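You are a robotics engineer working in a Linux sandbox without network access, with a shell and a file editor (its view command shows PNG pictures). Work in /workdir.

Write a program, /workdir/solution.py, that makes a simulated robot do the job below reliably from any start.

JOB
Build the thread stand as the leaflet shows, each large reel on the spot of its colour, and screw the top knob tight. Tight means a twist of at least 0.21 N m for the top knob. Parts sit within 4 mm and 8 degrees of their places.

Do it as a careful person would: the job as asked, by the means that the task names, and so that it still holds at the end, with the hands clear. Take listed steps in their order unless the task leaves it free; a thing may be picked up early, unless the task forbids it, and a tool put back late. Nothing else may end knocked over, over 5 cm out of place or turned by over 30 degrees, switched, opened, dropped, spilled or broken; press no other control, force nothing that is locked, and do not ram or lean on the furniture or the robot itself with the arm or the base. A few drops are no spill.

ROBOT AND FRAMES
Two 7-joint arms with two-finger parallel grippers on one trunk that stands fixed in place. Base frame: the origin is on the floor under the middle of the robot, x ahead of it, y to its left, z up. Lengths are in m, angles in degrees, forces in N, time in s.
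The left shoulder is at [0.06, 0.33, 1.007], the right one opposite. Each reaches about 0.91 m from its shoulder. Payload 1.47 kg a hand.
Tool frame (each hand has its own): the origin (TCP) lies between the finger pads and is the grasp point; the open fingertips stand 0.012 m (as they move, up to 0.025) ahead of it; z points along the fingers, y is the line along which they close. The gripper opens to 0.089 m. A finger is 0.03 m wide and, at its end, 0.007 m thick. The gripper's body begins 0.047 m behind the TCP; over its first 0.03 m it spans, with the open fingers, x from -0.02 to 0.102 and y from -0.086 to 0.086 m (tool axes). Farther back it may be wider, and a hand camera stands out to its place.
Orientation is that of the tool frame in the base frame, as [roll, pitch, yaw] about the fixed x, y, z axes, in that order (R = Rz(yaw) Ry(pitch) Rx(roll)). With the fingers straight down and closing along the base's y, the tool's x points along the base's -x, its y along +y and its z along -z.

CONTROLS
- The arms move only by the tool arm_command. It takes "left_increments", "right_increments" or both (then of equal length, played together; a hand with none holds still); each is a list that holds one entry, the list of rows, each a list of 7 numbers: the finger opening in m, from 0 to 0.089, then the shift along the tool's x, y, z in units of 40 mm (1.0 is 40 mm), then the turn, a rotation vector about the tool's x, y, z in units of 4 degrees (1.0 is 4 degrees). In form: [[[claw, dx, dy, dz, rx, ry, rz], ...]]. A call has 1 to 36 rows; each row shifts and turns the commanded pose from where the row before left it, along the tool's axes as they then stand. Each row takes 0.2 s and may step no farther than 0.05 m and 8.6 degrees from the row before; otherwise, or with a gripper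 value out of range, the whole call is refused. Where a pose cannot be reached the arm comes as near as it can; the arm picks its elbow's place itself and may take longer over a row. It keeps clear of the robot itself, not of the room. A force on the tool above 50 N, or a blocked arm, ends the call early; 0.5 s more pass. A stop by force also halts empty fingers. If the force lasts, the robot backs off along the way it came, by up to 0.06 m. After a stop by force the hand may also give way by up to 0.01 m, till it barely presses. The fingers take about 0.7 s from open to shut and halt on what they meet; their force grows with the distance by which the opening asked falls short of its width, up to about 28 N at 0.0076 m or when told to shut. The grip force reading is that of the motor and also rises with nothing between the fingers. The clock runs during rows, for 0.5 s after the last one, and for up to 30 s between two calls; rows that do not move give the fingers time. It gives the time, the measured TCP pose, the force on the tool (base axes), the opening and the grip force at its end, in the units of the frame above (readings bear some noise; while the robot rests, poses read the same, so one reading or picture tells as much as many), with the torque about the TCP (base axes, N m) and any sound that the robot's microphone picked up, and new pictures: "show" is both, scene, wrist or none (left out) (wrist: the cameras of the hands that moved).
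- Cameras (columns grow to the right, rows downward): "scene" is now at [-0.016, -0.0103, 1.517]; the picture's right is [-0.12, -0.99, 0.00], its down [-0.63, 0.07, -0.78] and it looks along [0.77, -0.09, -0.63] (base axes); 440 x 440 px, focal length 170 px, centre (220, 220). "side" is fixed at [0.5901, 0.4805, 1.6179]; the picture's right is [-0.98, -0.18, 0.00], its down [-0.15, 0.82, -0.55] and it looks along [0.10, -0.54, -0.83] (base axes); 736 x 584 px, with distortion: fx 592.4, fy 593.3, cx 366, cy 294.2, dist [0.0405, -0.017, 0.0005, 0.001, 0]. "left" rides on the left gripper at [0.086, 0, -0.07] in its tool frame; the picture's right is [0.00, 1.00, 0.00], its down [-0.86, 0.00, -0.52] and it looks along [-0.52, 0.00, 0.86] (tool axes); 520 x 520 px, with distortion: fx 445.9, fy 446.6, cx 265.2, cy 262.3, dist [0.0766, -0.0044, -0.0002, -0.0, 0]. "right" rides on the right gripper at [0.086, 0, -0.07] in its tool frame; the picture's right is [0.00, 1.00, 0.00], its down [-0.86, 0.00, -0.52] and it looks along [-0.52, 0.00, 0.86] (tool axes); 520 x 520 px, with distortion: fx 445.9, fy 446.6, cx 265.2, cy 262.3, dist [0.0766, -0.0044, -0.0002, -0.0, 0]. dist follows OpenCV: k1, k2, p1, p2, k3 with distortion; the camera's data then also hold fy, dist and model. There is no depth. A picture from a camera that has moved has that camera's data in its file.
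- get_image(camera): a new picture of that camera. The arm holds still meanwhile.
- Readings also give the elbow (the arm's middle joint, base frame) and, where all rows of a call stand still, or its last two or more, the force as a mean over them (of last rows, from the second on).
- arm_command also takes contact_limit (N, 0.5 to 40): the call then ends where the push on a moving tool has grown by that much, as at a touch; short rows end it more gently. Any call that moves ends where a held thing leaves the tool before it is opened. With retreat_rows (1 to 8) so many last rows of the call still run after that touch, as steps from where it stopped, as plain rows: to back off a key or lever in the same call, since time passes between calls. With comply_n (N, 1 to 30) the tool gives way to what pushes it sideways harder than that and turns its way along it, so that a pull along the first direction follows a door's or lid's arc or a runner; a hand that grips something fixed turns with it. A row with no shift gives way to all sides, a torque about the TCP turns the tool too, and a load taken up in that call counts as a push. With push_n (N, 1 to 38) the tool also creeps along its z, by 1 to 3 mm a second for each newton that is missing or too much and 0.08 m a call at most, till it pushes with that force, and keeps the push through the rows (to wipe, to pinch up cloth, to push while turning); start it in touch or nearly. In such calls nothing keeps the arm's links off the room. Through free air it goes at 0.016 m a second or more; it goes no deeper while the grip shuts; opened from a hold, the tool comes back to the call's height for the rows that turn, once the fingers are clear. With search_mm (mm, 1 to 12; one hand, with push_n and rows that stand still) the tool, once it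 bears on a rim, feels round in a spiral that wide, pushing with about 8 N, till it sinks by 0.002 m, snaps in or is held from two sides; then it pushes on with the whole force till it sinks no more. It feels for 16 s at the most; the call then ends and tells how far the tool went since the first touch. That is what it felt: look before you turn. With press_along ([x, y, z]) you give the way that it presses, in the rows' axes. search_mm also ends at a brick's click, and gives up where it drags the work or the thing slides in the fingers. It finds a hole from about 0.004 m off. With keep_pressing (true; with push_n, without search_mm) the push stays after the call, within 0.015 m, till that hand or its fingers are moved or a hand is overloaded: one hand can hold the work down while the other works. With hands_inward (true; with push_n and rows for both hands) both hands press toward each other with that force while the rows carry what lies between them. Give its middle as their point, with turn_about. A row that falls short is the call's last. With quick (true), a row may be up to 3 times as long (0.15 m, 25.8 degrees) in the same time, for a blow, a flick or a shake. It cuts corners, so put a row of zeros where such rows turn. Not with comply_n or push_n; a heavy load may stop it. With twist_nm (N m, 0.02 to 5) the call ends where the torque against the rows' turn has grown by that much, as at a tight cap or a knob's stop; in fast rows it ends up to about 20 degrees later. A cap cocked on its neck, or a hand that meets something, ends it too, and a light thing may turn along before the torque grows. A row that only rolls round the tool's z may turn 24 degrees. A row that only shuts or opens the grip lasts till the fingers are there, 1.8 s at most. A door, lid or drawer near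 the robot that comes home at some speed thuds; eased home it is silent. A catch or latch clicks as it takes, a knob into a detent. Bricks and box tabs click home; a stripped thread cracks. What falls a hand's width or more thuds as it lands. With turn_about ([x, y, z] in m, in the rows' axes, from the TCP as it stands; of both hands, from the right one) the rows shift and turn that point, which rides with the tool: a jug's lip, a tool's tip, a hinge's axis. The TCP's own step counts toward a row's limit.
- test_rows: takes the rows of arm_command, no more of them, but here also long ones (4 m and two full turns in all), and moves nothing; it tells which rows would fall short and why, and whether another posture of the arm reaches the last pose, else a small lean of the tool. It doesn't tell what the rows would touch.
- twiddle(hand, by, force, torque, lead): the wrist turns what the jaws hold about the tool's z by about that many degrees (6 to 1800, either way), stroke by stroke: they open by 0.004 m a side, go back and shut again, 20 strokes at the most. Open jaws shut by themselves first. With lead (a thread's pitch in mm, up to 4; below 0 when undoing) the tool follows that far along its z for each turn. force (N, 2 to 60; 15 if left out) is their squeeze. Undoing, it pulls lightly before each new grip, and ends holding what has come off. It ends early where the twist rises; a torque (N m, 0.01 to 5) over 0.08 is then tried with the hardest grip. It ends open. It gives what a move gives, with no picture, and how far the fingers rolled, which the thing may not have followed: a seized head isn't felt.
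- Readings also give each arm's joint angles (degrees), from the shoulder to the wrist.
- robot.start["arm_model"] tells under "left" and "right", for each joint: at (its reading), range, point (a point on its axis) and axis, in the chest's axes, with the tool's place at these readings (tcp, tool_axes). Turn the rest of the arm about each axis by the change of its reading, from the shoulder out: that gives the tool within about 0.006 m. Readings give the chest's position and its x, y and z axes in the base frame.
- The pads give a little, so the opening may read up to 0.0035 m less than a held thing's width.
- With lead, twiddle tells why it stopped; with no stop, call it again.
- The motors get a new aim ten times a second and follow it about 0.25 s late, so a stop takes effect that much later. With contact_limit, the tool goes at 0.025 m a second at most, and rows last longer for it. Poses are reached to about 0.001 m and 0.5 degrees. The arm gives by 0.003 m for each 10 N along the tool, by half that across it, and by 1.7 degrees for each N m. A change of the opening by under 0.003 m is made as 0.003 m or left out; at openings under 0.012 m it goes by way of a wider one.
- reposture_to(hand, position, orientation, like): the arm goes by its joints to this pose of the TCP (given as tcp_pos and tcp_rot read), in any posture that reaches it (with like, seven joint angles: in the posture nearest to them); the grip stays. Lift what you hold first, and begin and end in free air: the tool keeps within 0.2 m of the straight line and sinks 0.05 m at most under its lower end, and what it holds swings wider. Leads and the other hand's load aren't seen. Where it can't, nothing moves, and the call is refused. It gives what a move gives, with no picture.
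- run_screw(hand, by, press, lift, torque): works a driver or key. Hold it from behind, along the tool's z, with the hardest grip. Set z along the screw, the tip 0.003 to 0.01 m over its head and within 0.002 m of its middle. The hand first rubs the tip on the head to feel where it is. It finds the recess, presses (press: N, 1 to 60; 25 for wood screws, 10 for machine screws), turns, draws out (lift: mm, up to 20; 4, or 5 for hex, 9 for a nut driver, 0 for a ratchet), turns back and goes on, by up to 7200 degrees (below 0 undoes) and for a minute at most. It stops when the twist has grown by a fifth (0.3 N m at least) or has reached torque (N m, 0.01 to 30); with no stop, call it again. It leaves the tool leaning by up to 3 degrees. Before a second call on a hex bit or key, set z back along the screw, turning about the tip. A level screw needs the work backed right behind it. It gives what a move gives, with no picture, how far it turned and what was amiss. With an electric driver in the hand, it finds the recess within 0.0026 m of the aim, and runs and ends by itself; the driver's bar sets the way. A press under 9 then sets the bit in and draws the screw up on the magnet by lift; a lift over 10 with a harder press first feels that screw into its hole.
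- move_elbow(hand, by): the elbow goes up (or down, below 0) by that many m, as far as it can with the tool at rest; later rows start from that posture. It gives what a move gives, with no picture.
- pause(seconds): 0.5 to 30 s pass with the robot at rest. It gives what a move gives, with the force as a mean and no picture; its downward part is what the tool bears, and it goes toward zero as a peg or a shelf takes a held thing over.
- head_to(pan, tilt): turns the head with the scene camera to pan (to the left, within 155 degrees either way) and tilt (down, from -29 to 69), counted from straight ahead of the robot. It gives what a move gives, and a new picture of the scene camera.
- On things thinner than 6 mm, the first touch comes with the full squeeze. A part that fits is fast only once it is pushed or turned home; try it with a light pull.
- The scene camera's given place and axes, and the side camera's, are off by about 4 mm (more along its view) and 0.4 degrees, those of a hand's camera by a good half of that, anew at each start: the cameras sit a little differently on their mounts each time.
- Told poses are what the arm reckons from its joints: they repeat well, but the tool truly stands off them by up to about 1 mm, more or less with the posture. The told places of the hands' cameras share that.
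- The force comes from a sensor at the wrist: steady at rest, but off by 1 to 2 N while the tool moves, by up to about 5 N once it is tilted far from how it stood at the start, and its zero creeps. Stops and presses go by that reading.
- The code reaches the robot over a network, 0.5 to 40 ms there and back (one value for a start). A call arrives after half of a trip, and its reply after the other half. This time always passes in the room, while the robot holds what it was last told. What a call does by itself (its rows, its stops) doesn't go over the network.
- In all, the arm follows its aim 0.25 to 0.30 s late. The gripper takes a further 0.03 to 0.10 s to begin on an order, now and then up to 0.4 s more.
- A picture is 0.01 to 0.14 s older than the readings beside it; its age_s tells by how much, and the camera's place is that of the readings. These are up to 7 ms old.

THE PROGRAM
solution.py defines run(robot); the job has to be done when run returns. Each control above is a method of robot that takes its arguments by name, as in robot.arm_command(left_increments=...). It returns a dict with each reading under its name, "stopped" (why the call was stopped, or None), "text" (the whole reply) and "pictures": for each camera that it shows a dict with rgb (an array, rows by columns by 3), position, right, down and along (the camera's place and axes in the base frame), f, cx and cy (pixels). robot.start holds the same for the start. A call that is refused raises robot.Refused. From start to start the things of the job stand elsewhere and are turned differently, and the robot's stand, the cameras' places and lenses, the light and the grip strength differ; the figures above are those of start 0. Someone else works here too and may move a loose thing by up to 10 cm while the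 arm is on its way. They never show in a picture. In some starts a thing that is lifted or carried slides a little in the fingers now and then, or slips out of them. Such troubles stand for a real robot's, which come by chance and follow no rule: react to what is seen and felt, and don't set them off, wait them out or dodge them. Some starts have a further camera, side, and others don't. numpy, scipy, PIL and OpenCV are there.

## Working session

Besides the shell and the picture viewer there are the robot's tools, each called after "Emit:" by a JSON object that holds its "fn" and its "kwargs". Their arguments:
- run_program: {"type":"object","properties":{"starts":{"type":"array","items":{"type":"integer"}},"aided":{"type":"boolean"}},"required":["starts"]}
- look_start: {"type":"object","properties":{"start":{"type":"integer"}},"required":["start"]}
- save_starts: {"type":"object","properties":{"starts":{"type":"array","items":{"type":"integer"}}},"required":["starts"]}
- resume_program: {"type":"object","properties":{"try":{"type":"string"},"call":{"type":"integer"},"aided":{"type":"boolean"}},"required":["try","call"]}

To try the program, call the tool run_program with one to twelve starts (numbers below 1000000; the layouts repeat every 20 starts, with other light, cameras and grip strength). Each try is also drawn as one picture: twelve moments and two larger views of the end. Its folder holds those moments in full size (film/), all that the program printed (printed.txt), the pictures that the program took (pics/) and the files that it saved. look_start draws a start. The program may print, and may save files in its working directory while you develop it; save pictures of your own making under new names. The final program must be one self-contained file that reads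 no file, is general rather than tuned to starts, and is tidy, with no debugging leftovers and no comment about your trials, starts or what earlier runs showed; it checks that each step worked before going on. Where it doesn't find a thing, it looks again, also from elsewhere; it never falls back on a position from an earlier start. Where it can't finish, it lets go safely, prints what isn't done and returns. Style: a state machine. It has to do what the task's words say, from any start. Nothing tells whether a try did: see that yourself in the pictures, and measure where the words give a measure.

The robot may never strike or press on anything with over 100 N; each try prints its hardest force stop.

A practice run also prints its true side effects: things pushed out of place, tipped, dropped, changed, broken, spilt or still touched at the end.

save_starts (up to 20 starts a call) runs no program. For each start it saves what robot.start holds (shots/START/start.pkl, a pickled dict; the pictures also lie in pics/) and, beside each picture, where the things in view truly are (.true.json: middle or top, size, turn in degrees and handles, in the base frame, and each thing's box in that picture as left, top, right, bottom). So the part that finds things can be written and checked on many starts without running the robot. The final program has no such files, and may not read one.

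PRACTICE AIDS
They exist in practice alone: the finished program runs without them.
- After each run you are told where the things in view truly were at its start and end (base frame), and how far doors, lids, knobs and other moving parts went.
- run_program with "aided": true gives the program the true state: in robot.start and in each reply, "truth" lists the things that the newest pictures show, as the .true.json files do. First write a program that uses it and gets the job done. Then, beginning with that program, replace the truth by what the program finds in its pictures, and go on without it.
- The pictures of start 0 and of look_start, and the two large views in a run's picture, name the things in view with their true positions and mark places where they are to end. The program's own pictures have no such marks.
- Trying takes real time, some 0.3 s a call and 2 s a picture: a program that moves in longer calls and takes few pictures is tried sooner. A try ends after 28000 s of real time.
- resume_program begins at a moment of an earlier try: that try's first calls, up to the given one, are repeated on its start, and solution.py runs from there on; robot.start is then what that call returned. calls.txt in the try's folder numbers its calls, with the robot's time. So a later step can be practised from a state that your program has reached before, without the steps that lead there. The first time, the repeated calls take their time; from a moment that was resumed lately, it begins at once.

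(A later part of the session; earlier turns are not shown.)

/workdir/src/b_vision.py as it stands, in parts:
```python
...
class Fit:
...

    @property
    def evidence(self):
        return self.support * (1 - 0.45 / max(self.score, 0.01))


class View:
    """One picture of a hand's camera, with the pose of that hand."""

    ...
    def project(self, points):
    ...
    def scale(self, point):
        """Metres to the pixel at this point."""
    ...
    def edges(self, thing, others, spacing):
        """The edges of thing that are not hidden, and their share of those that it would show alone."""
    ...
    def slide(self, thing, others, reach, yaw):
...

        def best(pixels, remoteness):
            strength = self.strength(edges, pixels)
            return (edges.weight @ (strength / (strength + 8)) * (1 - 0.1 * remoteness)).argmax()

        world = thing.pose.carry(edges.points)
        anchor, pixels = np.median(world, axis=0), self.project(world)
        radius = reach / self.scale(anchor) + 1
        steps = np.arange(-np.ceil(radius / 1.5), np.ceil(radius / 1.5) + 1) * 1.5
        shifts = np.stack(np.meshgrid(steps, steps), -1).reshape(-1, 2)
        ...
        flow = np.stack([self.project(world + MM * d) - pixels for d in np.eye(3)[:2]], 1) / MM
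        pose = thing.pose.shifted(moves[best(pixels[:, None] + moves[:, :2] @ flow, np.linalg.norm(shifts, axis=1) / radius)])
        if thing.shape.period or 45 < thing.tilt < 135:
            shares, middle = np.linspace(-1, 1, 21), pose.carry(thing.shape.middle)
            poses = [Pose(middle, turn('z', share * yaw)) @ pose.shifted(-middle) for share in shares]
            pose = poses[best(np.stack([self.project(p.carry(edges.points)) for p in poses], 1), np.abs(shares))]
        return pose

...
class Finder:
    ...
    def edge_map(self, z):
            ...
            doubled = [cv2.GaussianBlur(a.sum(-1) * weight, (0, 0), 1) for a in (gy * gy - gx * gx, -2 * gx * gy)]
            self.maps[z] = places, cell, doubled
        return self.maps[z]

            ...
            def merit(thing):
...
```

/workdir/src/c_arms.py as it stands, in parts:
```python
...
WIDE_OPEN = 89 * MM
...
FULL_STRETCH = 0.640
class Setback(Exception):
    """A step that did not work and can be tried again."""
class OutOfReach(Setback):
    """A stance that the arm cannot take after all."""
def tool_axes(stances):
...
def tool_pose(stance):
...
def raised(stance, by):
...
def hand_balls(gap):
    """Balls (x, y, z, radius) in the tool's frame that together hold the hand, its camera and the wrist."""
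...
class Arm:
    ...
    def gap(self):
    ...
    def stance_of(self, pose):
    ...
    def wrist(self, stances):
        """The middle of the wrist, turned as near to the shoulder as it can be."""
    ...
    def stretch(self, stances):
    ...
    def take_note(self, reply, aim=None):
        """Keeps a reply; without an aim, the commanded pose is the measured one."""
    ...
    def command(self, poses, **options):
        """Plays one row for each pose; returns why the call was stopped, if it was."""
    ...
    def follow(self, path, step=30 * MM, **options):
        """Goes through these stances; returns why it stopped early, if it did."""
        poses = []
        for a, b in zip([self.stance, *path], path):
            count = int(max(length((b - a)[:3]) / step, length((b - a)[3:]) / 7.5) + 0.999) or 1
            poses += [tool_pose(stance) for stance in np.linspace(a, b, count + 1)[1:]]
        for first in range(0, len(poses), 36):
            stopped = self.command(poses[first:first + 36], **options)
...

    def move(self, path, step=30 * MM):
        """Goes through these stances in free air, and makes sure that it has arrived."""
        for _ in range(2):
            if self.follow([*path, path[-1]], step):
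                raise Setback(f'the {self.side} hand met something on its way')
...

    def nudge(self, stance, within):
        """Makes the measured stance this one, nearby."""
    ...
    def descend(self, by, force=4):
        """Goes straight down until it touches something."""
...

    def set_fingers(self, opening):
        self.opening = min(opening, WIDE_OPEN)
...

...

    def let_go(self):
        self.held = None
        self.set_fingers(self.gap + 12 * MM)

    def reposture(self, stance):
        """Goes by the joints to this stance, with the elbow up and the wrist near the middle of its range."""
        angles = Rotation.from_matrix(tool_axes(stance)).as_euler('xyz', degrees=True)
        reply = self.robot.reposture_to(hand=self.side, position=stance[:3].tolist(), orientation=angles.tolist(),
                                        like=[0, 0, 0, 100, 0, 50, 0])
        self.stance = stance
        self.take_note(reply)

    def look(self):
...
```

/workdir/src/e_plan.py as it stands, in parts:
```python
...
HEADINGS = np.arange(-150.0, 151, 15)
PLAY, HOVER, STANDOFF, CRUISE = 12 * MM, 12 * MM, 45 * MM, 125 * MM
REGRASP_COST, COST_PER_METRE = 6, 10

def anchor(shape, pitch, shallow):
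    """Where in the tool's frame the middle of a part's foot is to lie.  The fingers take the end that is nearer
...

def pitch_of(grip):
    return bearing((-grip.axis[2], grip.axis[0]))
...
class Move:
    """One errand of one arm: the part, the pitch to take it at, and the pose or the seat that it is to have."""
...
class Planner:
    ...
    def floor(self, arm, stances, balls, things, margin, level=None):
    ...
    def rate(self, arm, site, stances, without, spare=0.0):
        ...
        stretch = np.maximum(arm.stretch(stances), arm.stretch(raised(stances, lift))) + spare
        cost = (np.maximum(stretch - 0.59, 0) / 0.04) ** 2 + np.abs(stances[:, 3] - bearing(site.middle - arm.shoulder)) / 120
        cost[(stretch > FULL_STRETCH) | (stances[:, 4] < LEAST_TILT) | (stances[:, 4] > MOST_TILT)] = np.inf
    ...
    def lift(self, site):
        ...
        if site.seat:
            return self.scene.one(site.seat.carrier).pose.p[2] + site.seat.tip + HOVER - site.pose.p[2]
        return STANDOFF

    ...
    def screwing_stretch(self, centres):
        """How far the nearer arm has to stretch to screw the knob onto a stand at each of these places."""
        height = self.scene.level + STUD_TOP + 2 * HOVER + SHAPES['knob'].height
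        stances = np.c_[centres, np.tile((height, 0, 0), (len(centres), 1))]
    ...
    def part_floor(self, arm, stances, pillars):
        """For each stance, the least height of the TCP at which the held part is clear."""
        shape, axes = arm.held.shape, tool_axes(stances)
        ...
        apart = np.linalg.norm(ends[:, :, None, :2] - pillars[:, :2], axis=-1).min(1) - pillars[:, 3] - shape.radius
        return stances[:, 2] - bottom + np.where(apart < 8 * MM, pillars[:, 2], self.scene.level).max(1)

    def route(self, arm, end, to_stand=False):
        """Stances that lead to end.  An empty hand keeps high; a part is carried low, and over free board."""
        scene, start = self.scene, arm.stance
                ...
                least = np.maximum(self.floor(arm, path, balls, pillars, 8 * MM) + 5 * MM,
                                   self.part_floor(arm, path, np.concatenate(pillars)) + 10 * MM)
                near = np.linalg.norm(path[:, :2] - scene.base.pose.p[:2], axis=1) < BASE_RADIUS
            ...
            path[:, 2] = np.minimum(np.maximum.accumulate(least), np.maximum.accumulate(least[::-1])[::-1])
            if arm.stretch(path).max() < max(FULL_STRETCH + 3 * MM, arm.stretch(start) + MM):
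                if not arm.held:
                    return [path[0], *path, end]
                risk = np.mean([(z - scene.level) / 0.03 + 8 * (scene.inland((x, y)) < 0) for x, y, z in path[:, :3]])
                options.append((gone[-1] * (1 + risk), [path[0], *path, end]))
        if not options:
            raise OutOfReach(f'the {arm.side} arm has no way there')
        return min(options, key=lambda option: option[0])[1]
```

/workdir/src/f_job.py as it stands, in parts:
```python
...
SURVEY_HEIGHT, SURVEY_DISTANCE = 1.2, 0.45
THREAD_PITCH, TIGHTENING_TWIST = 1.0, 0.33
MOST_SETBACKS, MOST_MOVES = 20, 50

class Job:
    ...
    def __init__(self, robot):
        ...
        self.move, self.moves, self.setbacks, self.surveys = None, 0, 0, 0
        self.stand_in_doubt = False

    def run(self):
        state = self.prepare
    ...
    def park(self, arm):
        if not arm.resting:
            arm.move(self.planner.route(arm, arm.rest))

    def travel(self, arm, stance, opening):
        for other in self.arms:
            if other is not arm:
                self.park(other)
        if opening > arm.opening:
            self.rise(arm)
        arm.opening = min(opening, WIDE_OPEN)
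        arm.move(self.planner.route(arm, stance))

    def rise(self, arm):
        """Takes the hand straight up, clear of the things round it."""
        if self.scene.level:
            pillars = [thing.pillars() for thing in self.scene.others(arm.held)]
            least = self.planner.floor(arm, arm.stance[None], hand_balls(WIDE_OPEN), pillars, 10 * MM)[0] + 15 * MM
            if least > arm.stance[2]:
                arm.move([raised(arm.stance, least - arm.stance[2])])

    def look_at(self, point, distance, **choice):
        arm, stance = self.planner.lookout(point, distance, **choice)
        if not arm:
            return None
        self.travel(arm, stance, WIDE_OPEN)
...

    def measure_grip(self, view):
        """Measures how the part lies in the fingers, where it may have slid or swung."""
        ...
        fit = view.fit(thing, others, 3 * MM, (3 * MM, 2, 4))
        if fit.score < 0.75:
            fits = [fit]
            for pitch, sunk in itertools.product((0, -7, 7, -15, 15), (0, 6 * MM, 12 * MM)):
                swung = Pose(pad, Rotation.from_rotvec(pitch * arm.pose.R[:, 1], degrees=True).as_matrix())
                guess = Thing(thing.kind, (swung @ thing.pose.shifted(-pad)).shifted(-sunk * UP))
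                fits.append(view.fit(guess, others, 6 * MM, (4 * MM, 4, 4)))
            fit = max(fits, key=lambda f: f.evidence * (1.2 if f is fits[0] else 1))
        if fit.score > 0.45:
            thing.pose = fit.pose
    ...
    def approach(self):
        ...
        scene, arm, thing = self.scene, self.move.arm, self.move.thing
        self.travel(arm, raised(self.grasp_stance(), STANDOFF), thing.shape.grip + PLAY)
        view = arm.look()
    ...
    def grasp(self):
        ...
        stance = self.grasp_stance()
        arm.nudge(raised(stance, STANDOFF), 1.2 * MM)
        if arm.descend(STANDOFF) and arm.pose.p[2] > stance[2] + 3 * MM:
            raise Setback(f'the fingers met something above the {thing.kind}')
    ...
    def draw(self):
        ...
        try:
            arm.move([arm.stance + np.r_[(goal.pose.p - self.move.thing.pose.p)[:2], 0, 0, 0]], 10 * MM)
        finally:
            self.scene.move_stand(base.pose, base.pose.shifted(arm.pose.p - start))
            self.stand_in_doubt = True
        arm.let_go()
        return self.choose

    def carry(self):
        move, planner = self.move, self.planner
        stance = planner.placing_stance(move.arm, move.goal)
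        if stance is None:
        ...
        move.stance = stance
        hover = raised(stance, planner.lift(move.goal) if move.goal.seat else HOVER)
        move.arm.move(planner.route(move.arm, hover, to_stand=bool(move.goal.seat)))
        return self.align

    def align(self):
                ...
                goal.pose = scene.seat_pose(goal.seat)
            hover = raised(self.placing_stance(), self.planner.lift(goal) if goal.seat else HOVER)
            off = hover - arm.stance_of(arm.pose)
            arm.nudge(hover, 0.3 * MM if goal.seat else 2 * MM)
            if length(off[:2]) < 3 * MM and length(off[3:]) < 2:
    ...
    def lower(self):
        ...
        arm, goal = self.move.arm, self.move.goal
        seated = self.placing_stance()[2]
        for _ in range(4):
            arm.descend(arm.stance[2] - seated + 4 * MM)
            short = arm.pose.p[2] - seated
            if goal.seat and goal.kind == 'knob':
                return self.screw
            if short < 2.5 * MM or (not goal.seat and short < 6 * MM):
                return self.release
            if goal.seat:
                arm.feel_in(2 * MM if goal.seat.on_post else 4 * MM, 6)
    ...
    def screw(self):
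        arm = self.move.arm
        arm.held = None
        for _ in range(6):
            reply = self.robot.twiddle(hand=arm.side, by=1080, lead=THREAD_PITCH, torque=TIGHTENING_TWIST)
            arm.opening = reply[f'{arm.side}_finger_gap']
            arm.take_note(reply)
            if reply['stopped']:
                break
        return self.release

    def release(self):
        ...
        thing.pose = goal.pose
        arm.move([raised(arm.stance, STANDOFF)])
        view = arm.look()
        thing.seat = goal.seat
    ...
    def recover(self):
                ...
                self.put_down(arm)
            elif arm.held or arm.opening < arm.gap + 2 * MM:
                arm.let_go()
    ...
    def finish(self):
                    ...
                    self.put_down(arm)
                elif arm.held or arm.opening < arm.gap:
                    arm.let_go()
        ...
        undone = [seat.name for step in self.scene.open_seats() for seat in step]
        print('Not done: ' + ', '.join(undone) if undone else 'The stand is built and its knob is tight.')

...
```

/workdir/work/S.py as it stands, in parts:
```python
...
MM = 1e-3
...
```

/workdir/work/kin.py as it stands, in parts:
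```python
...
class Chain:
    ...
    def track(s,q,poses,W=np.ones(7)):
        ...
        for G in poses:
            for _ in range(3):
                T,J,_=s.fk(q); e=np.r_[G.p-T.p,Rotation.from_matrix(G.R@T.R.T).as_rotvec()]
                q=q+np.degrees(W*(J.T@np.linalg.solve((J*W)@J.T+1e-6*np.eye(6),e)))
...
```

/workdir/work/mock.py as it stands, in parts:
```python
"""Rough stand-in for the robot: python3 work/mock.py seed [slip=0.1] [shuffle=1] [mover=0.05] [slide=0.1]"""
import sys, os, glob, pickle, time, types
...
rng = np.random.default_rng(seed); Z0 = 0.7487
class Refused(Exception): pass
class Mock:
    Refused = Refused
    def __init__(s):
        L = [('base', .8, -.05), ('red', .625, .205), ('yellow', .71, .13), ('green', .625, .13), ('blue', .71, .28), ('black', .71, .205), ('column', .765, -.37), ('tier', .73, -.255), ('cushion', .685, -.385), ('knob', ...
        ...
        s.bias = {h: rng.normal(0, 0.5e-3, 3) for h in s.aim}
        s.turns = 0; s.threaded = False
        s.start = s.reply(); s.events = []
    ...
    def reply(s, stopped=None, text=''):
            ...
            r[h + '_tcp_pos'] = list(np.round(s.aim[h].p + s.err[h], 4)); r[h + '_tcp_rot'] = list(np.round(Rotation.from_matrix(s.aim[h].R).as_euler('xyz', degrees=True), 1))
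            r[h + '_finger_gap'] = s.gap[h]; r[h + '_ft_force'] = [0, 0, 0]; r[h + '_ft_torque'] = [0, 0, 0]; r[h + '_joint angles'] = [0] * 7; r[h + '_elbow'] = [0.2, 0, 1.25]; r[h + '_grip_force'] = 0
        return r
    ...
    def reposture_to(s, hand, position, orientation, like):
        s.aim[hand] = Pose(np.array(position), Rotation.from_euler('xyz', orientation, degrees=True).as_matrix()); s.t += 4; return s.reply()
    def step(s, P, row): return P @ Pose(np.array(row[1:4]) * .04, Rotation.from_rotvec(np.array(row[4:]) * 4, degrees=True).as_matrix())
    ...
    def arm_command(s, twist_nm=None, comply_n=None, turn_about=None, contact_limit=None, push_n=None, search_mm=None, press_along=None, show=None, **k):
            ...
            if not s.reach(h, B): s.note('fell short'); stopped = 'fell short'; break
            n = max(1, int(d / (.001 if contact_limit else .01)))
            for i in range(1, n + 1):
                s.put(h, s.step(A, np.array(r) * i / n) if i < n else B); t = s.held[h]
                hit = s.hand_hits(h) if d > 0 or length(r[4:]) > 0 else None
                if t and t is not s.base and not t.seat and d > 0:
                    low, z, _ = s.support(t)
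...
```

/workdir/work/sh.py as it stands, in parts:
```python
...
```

View /workdir/work/a.png

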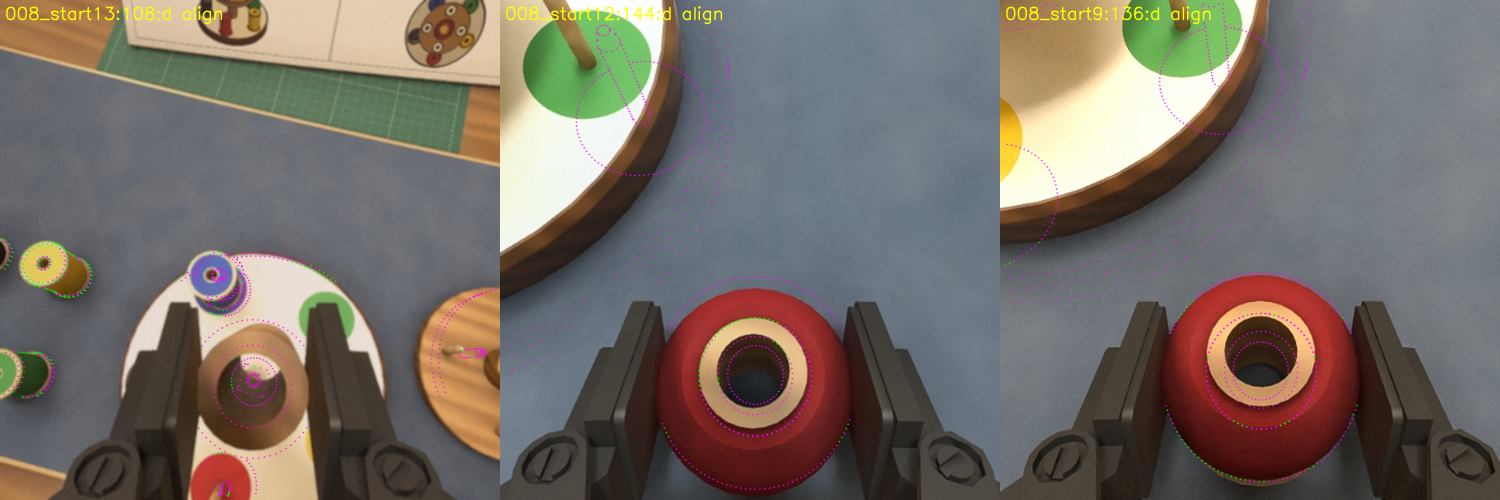

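```bash
cd /workdir
python3 - <<'EOF'
def edit(p,*pairs):
    s=open(p).read()
    for a,b in zip(pairs[::2],pairs[1::2]):
        assert s.count(a)==1,(p,s.count(a),a)
        s=s.replace(a,b)
    open(p,'w').write(s)
open('/workdir/work/ed.py','w').write('''def edit(p,*pairs):
    p='/workdir/'+p; s=open(p).read()
    for a,b in zip(pairs[::2],pairs[1::2]):
        assert s.count(a)==1,(p,s.count(a),a)
        s=s.replace(a,b)
    open(p,'w').write(s)
''')
edit('src/b_vision.py',
'''        def best(pixels, remoteness):
            strength = self.strength(edges, pixels)
            return (edges.weight @ (strength / (strength + 8)) * (1 - 0.1 * remoteness)).argmax()
''','''        def merit(pixels):
            strength = self.strength(edges, pixels)
            return edges.weight @ (strength / (strength + 8))
''',
'''        radius = reach / self.scale(anchor) + 1
''','''        radius = min(reach / self.scale(anchor) + 1, 150)
''',
'''        pose = thing.pose.shifted(moves[best(pixels[:, None] + moves[:, :2] @ flow, np.linalg.norm(shifts, axis=1) / radius)])
''','''        merits = np.concatenate([merit(pixels[:, None] + some[:, :2] @ flow)
                                 for some in np.array_split(moves, len(moves) // 1000 + 1)])
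        pose = thing.pose.shifted(moves[np.argmax(merits * (1 - 0.1 * np.linalg.norm(shifts, axis=1) / radius))])
''',
'''            pose = poses[best(np.stack([self.project(p.carry(edges.points)) for p in poses], 1), np.abs(shares))]
''','''            merits = merit(np.stack([self.project(p.carry(edges.points)) for p in poses], 1))
            pose = poses[np.argmax(merits * (1 - 0.1 * np.abs(shares)))]
''',
'''            self.maps[z] = places, cell, doubled
''','''            self.maps = {z: (places, cell, doubled)}
''')
edit('src/c_arms.py',
'''        """Goes through these stances; returns why it stopped early, if it did."""
        poses = []
        for a, b in zip([self.stance, *path], path):
            count = int(max(length((b - a)[:3]) / step, length((b - a)[3:]) / 7.5) + 0.999) or 1
            poses += [tool_pose(stance) for stance in np.linspace(a, b, count + 1)[1:]]
''','''        """Goes through these stances, with a halt at each sharp corner; returns why it stopped early, if it did."""
        poses, course = [], None
        for a, b in zip([self.stance, *path], path):
            if length((b - a)[:3]) > 4 * MM:
                poses += [tool_pose(a)] * 2 * (course is not None and angle_between(course, (b - a)[:3]) > 50)
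                course = (b - a)[:3]
            count = int(max(length((b - a)[:3]) / step, length((b - a)[3:]) / 7.5) + 0.999) or 1
            poses += [tool_pose(stance) for stance in np.linspace(a, b, count + 1)[1:]]
''',
'''        for _ in range(3):
            off = stance - self.stance_of(self.pose)''','''        for _ in range(2):
            off = stance - self.stance_of(self.pose)''',
'''    def set_fingers(self, opening):''','''    def roll(self, by, step, **options):
        """Turns clockwise about the line of the fingers; returns why it stopped early, if it did."""
        turns = np.arange(step, by + step / 2, step)
        return self.command([self.aim @ Pose(np.zeros(3), turn('z', angle)) for angle in turns], **options)

    def set_fingers(self, opening):''',
'''        """Goes by the joints to this stance, with the elbow up and the wrist near the middle of its range."""
        angles = Rotation.from_matrix(tool_axes(stance)).as_euler('xyz', degrees=True)
        reply = self.robot.reposture_to(hand=self.side, position=stance[:3].tolist(), orientation=angles.tolist(),
                                        like=[0, 0, 0, 100, 0, 50, 0])
        self.stance = stance
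        self.take_note(reply)
''','''        """Goes by the joints to this stance, with the arm in an upright plane; rows alone let the elbow wander."""
        angles = Rotation.from_matrix(tool_axes(stance)).as_euler('xyz', degrees=True)
        plane = bearing(self.wrist(stance) - self.shoulder)
        reply = self.robot.reposture_to(hand=self.side, position=stance[:3].tolist(), orientation=angles.tolist(),
                                        like=[-self.outward * plane, 15, 0, 100, 0, 40, 0])
        self.stance = stance
        self.take_note(reply)
        if reply['stopped']:
            raise Setback(f'the {self.side} hand met something on its way')
''',
'''    @property
    def has_slipped(self):''','''    @property
    def twist(self):
        """The torque with which the hand turns clockwise, seen from above."""
        return self.reading[f'{self.side}_ft_torque'][2]

    @property
    def has_slipped(self):''')
edit('src/e_plan.py',
"PLAY, HOVER, STANDOFF, CRUISE = 12 * MM, 12 * MM, 45 * MM, 125 * MM\n",
"""PLAY = 12 * MM                          # how much wider than a part the fingers open
OVER_BOARD, OVER_PARTS = 12 * MM, 22 * MM   # how high a part is carried
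CRUISE, ALOFT = 125 * MM, 280 * MM      # how high over the board an empty hand goes by rows, and by its joints
""",
'''def pitch_of(grip):''','''def standoff(thing):
    """How far above its grip the hand is clear of the part."""
    return 45 * MM if thing.tilt > 20 else thing.shape.depth + 20 * MM


def pitch_of(grip):''',
"np.abs(stances[:, 3] - bearing(site.middle - arm.shoulder)) / 120","np.abs(stances[:, 3] - bearing(site.middle - arm.shoulder)) / 60",
"site.seat.tip + HOVER - site.pose.p[2]\n        return STANDOFF","site.seat.tip + OVER_PARTS - site.pose.p[2]\n        return standoff(site)",
"height = self.scene.level + STUD_TOP + 2 * HOVER + SHAPES['knob'].height","height = self.scene.level + STUD_TOP + OVER_PARTS - anchor(SHAPES['knob'], 0, False) @ -UP",
'''        """For each stance, the least height of the TCP at which the held part is clear."""''','''        """For each stance, the least height of the TCP at which the held part is carried."""''',
'''        return stances[:, 2] - bottom + np.where(apart < 8 * MM, pillars[:, 2], self.scene.level).max(1)
''','''        under = np.where(apart < 12 * MM, pillars[:, 2] + OVER_PARTS, self.scene.level + OVER_BOARD)
        return stances[:, 2] - bottom + under.max(1)

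    def aloft(self, arm, stance):
        """The nearest stance with the same turn of the hand that is high above all things and in reach."""
        if not self.scene.level:
            return stance
        inward = np.r_[unit((arm.shoulder - stance[:3])[:2]), 0, 0, 0]
        stances = raised(stance, max(self.scene.level + ALOFT - stance[2], 0)) + np.outer(np.arange(0, 0.3, 0.01), inward)
        return stances[np.argmax(arm.stretch(stances) < FULL_STRETCH)]
''',
"self.part_floor(arm, path, np.concatenate(pillars)) + 10 * MM)","self.part_floor(arm, path, np.concatenate(pillars)))",
'''            if arm.stretch(path).max() < max(FULL_STRETCH + 3 * MM, arm.stretch(start) + MM):
                if not arm.held:
                    return [path[0], *path, end]
                risk = np.mean([(z - scene.level) / 0.03 + 8 * (scene.inland((x, y)) < 0) for x, y, z in path[:, :3]])
                options.append((gone[-1] * (1 + risk), [path[0], *path, end]))
        if not options:
            raise OutOfReach(f'the {arm.side} arm has no way there')
        return min(options, key=lambda option: option[0])[1]
''','''            cost = 1000 * max(arm.stretch(path).max() - FULL_STRETCH - 3 * MM, 0)
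            if arm.held:
                risk = np.mean([(z - scene.level) / 0.03 + 8 * (scene.inland((x, y)) < 0) for x, y, z in path[:, :3]])
                cost += gone[-1] * (1 + risk)
            options.append((cost, list(path)))
            if not cost:
                break
        return min(options, key=lambda option: option[0])[1]

    def go(self, arm, end, to_stand=False):
        """Takes the hand to end; it comes to rest above end before it goes down."""
        path = self.route(arm, end, to_stand)
        arm.move(path)
        if path[-1][2] > end[2] + 0.5 * MM:
            arm.move([end])
''',
'"""Stances that lead to end.  An empty','"""Stances that lead to above end.  An empty')
edit('src/f_job.py',
"THREAD_PITCH, TIGHTENING_TWIST = 1.0, 0.33\n","THREAD_PITCH, THREAD_LENGTH = 1.0 * MM, 6.5 * MM\nTIGHTENING_TWIST, TIGHT = 0.33, 0.25\n",
'''        if not arm.resting:
            arm.move(self.planner.route(arm, arm.rest))

    def travel(self, arm, stance, opening):
        for other in self.arms:
            if other is not arm:
                self.park(other)
        if opening > arm.opening:
            self.rise(arm)
        arm.opening = min(opening, WIDE_OPEN)
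        arm.move(self.planner.route(arm, stance))

    def rise(self, arm):
        """Takes the hand straight up, clear of the things round it."""
        if self.scene.level:
            pillars = [thing.pillars() for thing in self.scene.others(arm.held)]
            least = self.planner.floor(arm, arm.stance[None], hand_balls(WIDE_OPEN), pillars, 10 * MM)[0] + 15 * MM
            if least > arm.stance[2]:
                arm.move([raised(arm.stance, least - arm.stance[2])])
''','''        if not arm.resting:
            self.fly(arm, arm.rest)

    def fly(self, arm, stance):
        """Takes an empty hand up and over to a place high above this stance."""
        high = self.planner.aloft(arm, arm.stance)
        if high[2] > arm.stance[2] + 5 * MM:
            self.planner.go(arm, high)
        try:
            arm.reposture(self.planner.aloft(arm, stance))
        except self.robot.Refused:
            self.planner.go(arm, self.planner.aloft(arm, stance))

    def travel(self, arm, stance, opening):
        """Takes an empty hand to this stance, with the other out of its way."""
        for other in self.arms:
            if other is not arm:
                self.park(other)
        self.fly(arm, stance)
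        if abs(opening - arm.opening) > MM:
            arm.set_fingers(opening)
        if length((stance - arm.stance)[:3]) > 3 * MM:
            self.planner.go(arm, stance)
''',
'''        if fit.score < 0.75:
            fits = [fit]
            for pitch, sunk in itertools.product((0, -7, 7, -15, 15), (0, 6 * MM, 12 * MM)):
                swung = Pose(pad, Rotation.from_rotvec(pitch * arm.pose.R[:, 1], degrees=True).as_matrix())
                guess = Thing(thing.kind, (swung @ thing.pose.shifted(-pad)).shifted(-sunk * UP))
                fits.append(view.fit(guess, others, 6 * MM, (4 * MM, 4, 4)))
            fit = max(fits, key=lambda f: f.evidence * (1.2 if f is fits[0] else 1))
''','''        if fit.score < 0.68:
            fits = []
            for pitch, sunk in itertools.product(range(-24, 25, 6), np.array([-3, 3, 9, 15]) * MM):
                swung = Pose(pad, Rotation.from_rotvec(pitch * arm.pose.R[:, 1], degrees=True).as_matrix())
                guess = Thing(thing.kind, (swung @ thing.pose.shifted(-pad)).shifted(-sunk * UP))
                fits.append(view.fit(guess, others, 8 * MM, (4 * MM, 4, 4), (9, 5)))
            fits = [view.fit(Thing(thing.kind, rough.pose), others, 0, (4 * MM, 4, 4))
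                    for rough in sorted(fits, key=lambda rough: -rough.score)[:6]]
            best = max(fits, key=lambda other: other.score)
            fit = best if best.score > fit.score + 0.1 else fit
''',
"raised(self.grasp_stance(), STANDOFF), thing.shape.grip + PLAY)","raised(self.grasp_stance(), standoff(thing)), thing.shape.grip + PLAY * (1 + (thing is scene.base)))",
'''        arm.nudge(raised(stance, STANDOFF), 1.2 * MM)
        if arm.descend(STANDOFF) and''','''        arm.nudge(raised(stance, standoff(thing)), 1.2 * MM)
        if arm.descend(standoff(thing)) and''',
'''        try:
            arm.move([arm.stance + np.r_[(goal.pose.p - self.move.thing.pose.p)[:2], 0, 0, 0]], 10 * MM)
        finally:
            self.scene.move_stand(base.pose, base.pose.shifted(arm.pose.p - start))
            self.stand_in_doubt = True
        arm.let_go()
        return self.choose
''','''        self.stand_in_doubt = True
        arm.follow([arm.stance + np.r_[(goal.pose.p - self.move.thing.pose.p)[:2], 0, 0, 0]], 10 * MM)
        self.scene.move_stand(base.pose, base.pose.shifted(arm.pose.p - start))
        arm.let_go(2 * PLAY)
        arm.move([raised(arm.stance, standoff(self.move.thing))])
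        return self.choose
''',
'''        hover = raised(stance, planner.lift(move.goal) if move.goal.seat else HOVER)
        move.arm.move(planner.route(move.arm, hover, to_stand=bool(move.goal.seat)))
''','''        planner.go(move.arm, self.hover(stance), to_stand=bool(move.goal.seat))
''',
'''    def measure_grip(self, view):''','''    def hover(self, stance):
        return raised(stance, self.planner.lift(self.move.goal) if self.move.goal.seat else OVER_BOARD)

    def measure_grip(self, view):''',
'''            hover = raised(self.placing_stance(), self.planner.lift(goal) if goal.seat else HOVER)
''','''            hover = self.hover(self.placing_stance())
''',
"0.3 * MM if goal.seat else 2 * MM","0.5 * MM if goal.seat else 2 * MM",
'''        seated = self.placing_stance()[2]
''','''        threaded = goal.seat and goal.kind == 'knob'
        seated = self.placing_stance()[2] + (THREAD_LENGTH if threaded else 0)
''',
'''            if goal.seat and goal.kind == 'knob':
                return self.screw
            if short < 2.5 * MM or (not goal.seat and short < 6 * MM):
                return self.release
''','''            if short < 2.5 * MM or (not goal.seat and short < 6 * MM):
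                return self.screw if threaded else self.release
''',
'''        arm = self.move.arm
        arm.held = None
        for _ in range(6):
            reply = self.robot.twiddle(hand=arm.side, by=1080, lead=THREAD_PITCH, torque=TIGHTENING_TWIST)
            arm.opening = reply[f'{arm.side}_finger_gap']
            arm.take_note(reply)
            if reply['stopped']:
                break
        return self.release
''','''        """Starts the knob on its thread under a light push, and turns it down until the twist rises."""
        arm = self.move.arm
        arm.roll(64, 8, push_n=4)
        arm.held = None
        for turns in (4, 3, 2):
            if arm.twiddle(360 * turns, THREAD_PITCH, TIGHTENING_TWIST):
                break
        return self.test_knob

    def test_knob(self):
        """Measures the twist that the knob takes to turn on."""
        arm = self.move.arm
        for _ in range(3):
            slack = arm.twist
            arm.set_fingers(0)
            arm.roll(3, 0.5)
            self.knob_twist = abs(arm.twist - slack)
            if self.knob_twist > TIGHT:
                break
            arm.twiddle(360, THREAD_PITCH, TIGHTENING_TWIST)
        return self.release
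''',
"        arm.move([raised(arm.stance, STANDOFF)])\n","        arm.move([raised(arm.stance, standoff(goal))])\n",
"            elif arm.held or arm.opening < arm.gap + 2 * MM:","            elif arm.held or arm.opening == 0:",
"                elif arm.held or arm.opening < arm.gap:","                elif arm.held or arm.opening == 0:",
"        self.stand_in_doubt = False\n\n    def run","        self.stand_in_doubt, self.knob_twist = False, 0.0\n\n    def run",
"""        print('Not done: ' + ', '.join(undone) if undone else 'The stand is built and its knob is tight.')""",
"""        undone += ['tightening the knob'] * (self.knob_twist < TIGHT)
        print('Not done: ' + ', '.join(undone) if undone else f'The stand is built; its knob takes {self.knob_twist:.2f} N m.')""")
edit('src/c_arms.py',
'''    def let_go(self):
        self.held = None
        self.set_fingers(self.gap + 12 * MM)
''','''    def let_go(self, play=12 * MM):
        self.held = None
        self.set_fingers(self.gap + play)
''',
'''    def set_fingers(self, opening):''','''    def twiddle(self, by, lead, torque):
        """Screws down what lies between the fingers, stroke by stroke; returns why it stopped early, if it did."""
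        reply = self.robot.twiddle(hand=self.side, by=by, lead=lead / MM, torque=torque)
        self.take_note(reply)
        self.opening = self.gap
        return reply['stopped']

    def set_fingers(self, opening):''')
edit('src/e_plan.py',"- anchor(SHAPES['knob'], 0, False) @ -UP","+ anchor(SHAPES['knob'], 0, False)[2]")
edit('work/mock.py',
"class Refused(Exception): pass\n","""class Refused(Exception): pass
exec(open('/workdir/work/kin.py').read().split('import re\\n')[1].split('def calls')[0])
""",
"        s.turns = 0;","        s.q = {h: C[h].at.copy() for h in s.aim}; s.worst = []\n        s.turns = 0;",
"r[h + '_joint angles'] = [0] * 7;","r[h + '_joint angles'] = list(s.q[h]);",
"r[h + '_ft_torque'] = [0, 0, 0];","r[h + '_ft_torque'] = [0, 0, .33 * (s.threaded and s.gap[h] < .03)];",
"s.t += 4; return s.reply()","""s.t += 3
        q = np.array(like, float); A = C[hand].fk(q)[0]; B = s.aim[hand]; rv = Rotation.from_matrix(B.R @ A.R.T).as_rotvec()
        if not s.reach(hand, B): raise Refused('reach')
        s.q[hand] = C[hand].track(q, [Pose(A.p + (B.p - A.p) * k / 6, Rotation.from_rotvec(rv * k / 6).as_matrix() @ A.R) for k in range(1, 7)])
        return s.reply()""",
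"            n = max(1, int(d / (.001 if contact_limit else .01)))\n","""            n = max(1, int(d / (.001 if contact_limit else .01)))
            q = C[h].track(s.q[h], [s.step(A, np.array(r) * k / 3) for k in (1, 2, 3)]); dq = np.abs(q - s.q[h]).max(); s.q[h] = q
            if dq > 25: s.note('FASTJOINT', h, s.held[h] and s.held[h].kind, '%.0f' % dq, np.round(q))
            if ((q < C[h].range[:, 0] + 15) | (q > C[h].range[:, 1] - 15)).any(): s.note('LIMIT', h, s.held[h] and s.held[h].kind, np.round(q))
""")
EOF
cat > work/t14.py <<'EOF'
import sys; sys.path.insert(0,'/workdir/work')
from dev import *
ims=[]
for a in sys.argv[1:]:
    run,n=a.split(':'); v=loadp(run,int(n)); job=Job.__new__(Job); job.scene=Scene(); job.scene.things=v.things
    arm=types.SimpleNamespace(pose=v.tool,hold=lambda t:None); job.move=Move(arm,v.held,0,None); old=desc(v.held); t=time.time(); job.measure_grip(v)
    print(a,old,desc(v.held),'%.2f'%v.fit(v.held,job.scene.others(v.held),0,(1e-5,.01,.01),(1.5,)).score,'%.1fs'%(time.time()-t))
    ims.append(draw(v,[v.held],job.scene.others(v.held),k=3,crop=(v.project(v.held.middle),130)))
sheet(ims,len(ims),size=400)
EOF
python3 work/t14.py 008_start13:108 008_start12:144 008_start9:136
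export OMP_NUM_THREADS=1 OPENBLAS_NUM_THREADS=1; (timeout 550 python3 work/mock.py 1 | grep -v "in place") & (timeout 550 python3 work/mock.py 2 shuffle=1 | grep -v "in place"); wait
```

```text
008_start13:108 column(667,-51,198.4;t0 y15) column(671,-51,184.1;t9 y15) 0.87 1.5s
008_start12:144 cushion(710,-193,11.0;t0 y60) cushion(708,-195,8.2;t15 y60) 0.83 3.6s
008_start9:136 cushion(710,-191,12.4;t1 y75) cushion(710,-192,12.9;t18 y75) 0.86 3.0s
MOCK t129 FASTJOINT right None 33 [-44.  -1.  75. 134.  23.  -1. -22.]
MOCK t283 LIMIT right small [ -25.   27.   32.  121. -162.   12.  147.]
MOCK t290 LIMIT right None [ -25.   54.   54.   76. -185.  -35.  126.]
MOCK t331 FASTJOINT right None 29 [ 20.  -2. -17. 136.  70.  -3. -69.]
MOCK t342 FASTJOINT right small 36 [ 14.   5.  14. 129.  77.  -6. -74.]
MOCK t349 FASTJOINT right None 30 [ 21.  13.  15. 123.  70.  -7. -69.]
No way to go on was found.
Traceback (most recent call last):
  File "/tmp/mock/1/S.py", line 1827, in run
    (globals().get('dev_run') or Job.run)(job)
    ~~~~~~~~~~~~~~~~~~~~~~~~~~~~~~~~~~~~~^^^^^
  File "/tmp/mock/1/S.py", line 1361, in run
    state = state()
  File "/tmp/mock/1/S.py", line 1804, in wrapped
    return fn()
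  File "/tmp/mock/1/S.py", line 1728, in finish
    undone += ['tightening the knob'] * (self.knob_twist < TIGHT)
              ~~~~~~~~~~~~~~~~~~~~~~~~^~~~~~~~~~~~~~~~~~~~~~~~~~~
TypeError: can't multiply sequence by non-int of type 'numpy.bool'

END t632 calls 402
RESULT seed 1 OK wall 149
MOCK t154 FASTJOINT right None 40 [-62.   8.  79. 136. -50.  -5.  35.]
MOCK t284 LIMIT right small [ -18.   28.   26.  118. -163.   11.  150.]
MOCK t292 LIMIT right None [ -23.   53.   55.   77. -188.  -33.  131.]
MOCK t335 FASTJOINT right None 36 [ 68. -13. -66. 148.  43. -15. -49.]
MOCK t347 LIMIT right small [ 164.   -5. -132.  136.   46.   -9.  -45.]
MOCK t354 LIMIT right None [ 176.  -18. -141.  134.   34.  -19.  -38.]
MOCK t393 FASTJOINT left None 25 [-101.  -12.  101.  152.  -12.  -32.   20.]
Not found: knob
Traceback (most recent call last):
  File "/tmp/mock/2/S.py", line 1827, in run
    (globals().get('dev_run') or Job.run)(job)
    ~~~~~~~~~~~~~~~~~~~~~~~~~~~~~~~~~~~~~^^^^^
  File "/tmp/mock/2/S.py", line 1361, in run
    state = state()
  File "/tmp/mock/2/S.py", line 1804, in wrapped
    return fn()
  File "/tmp/mock/2/S.py", line 1728, in finish
    undone += ['tightening the knob'] * (self.knob_twist < TIGHT)
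              ~~~~~~~~~~~~~~~~~~~~~~~~^~~~~~~~~~~~~~~~~~~~~~~~~~~
TypeError: can't multiply sequence by non-int of type 'numpy.bool'

END t668 calls 423
RESULT seed 2 OK wall 161
```

View /workdir/work/a.png

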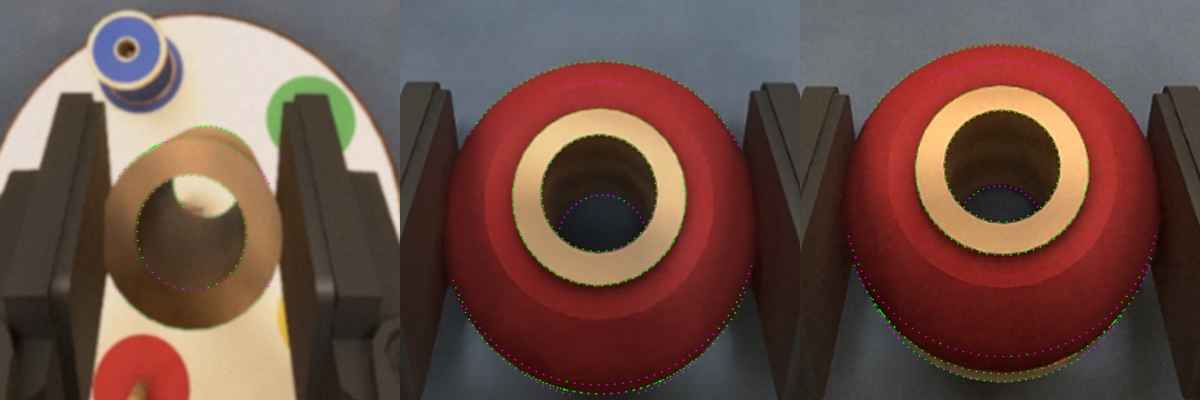

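```bash
cd /workdir && ls && wc -l src/*.py && cat build.sh
```

```text
__pycache__
build.sh
pics
runs
shots
solution.py
src
start0
work
  322 src/a_shapes.py
  350 src/b_vision.py
  201 src/c_arms.py
  144 src/d_scene.py
  317 src/e_plan.py
  399 src/f_job.py
 1733 total
#!/bin/bash
# build.sh        -> final solution.py
# build.sh dev    -> solution.py with the logging wrapper (work/devwrap.py) appended
cd /workdir
cat src/*.py > solution.py
if [ -n "$1" ]; then cat work/devwrap.py >> solution.py; fi
if [ -n "$2" ]; then cat "$2" >> solution.py; fi
python3 -m py_compile solution.py && wc -l solution.py
```

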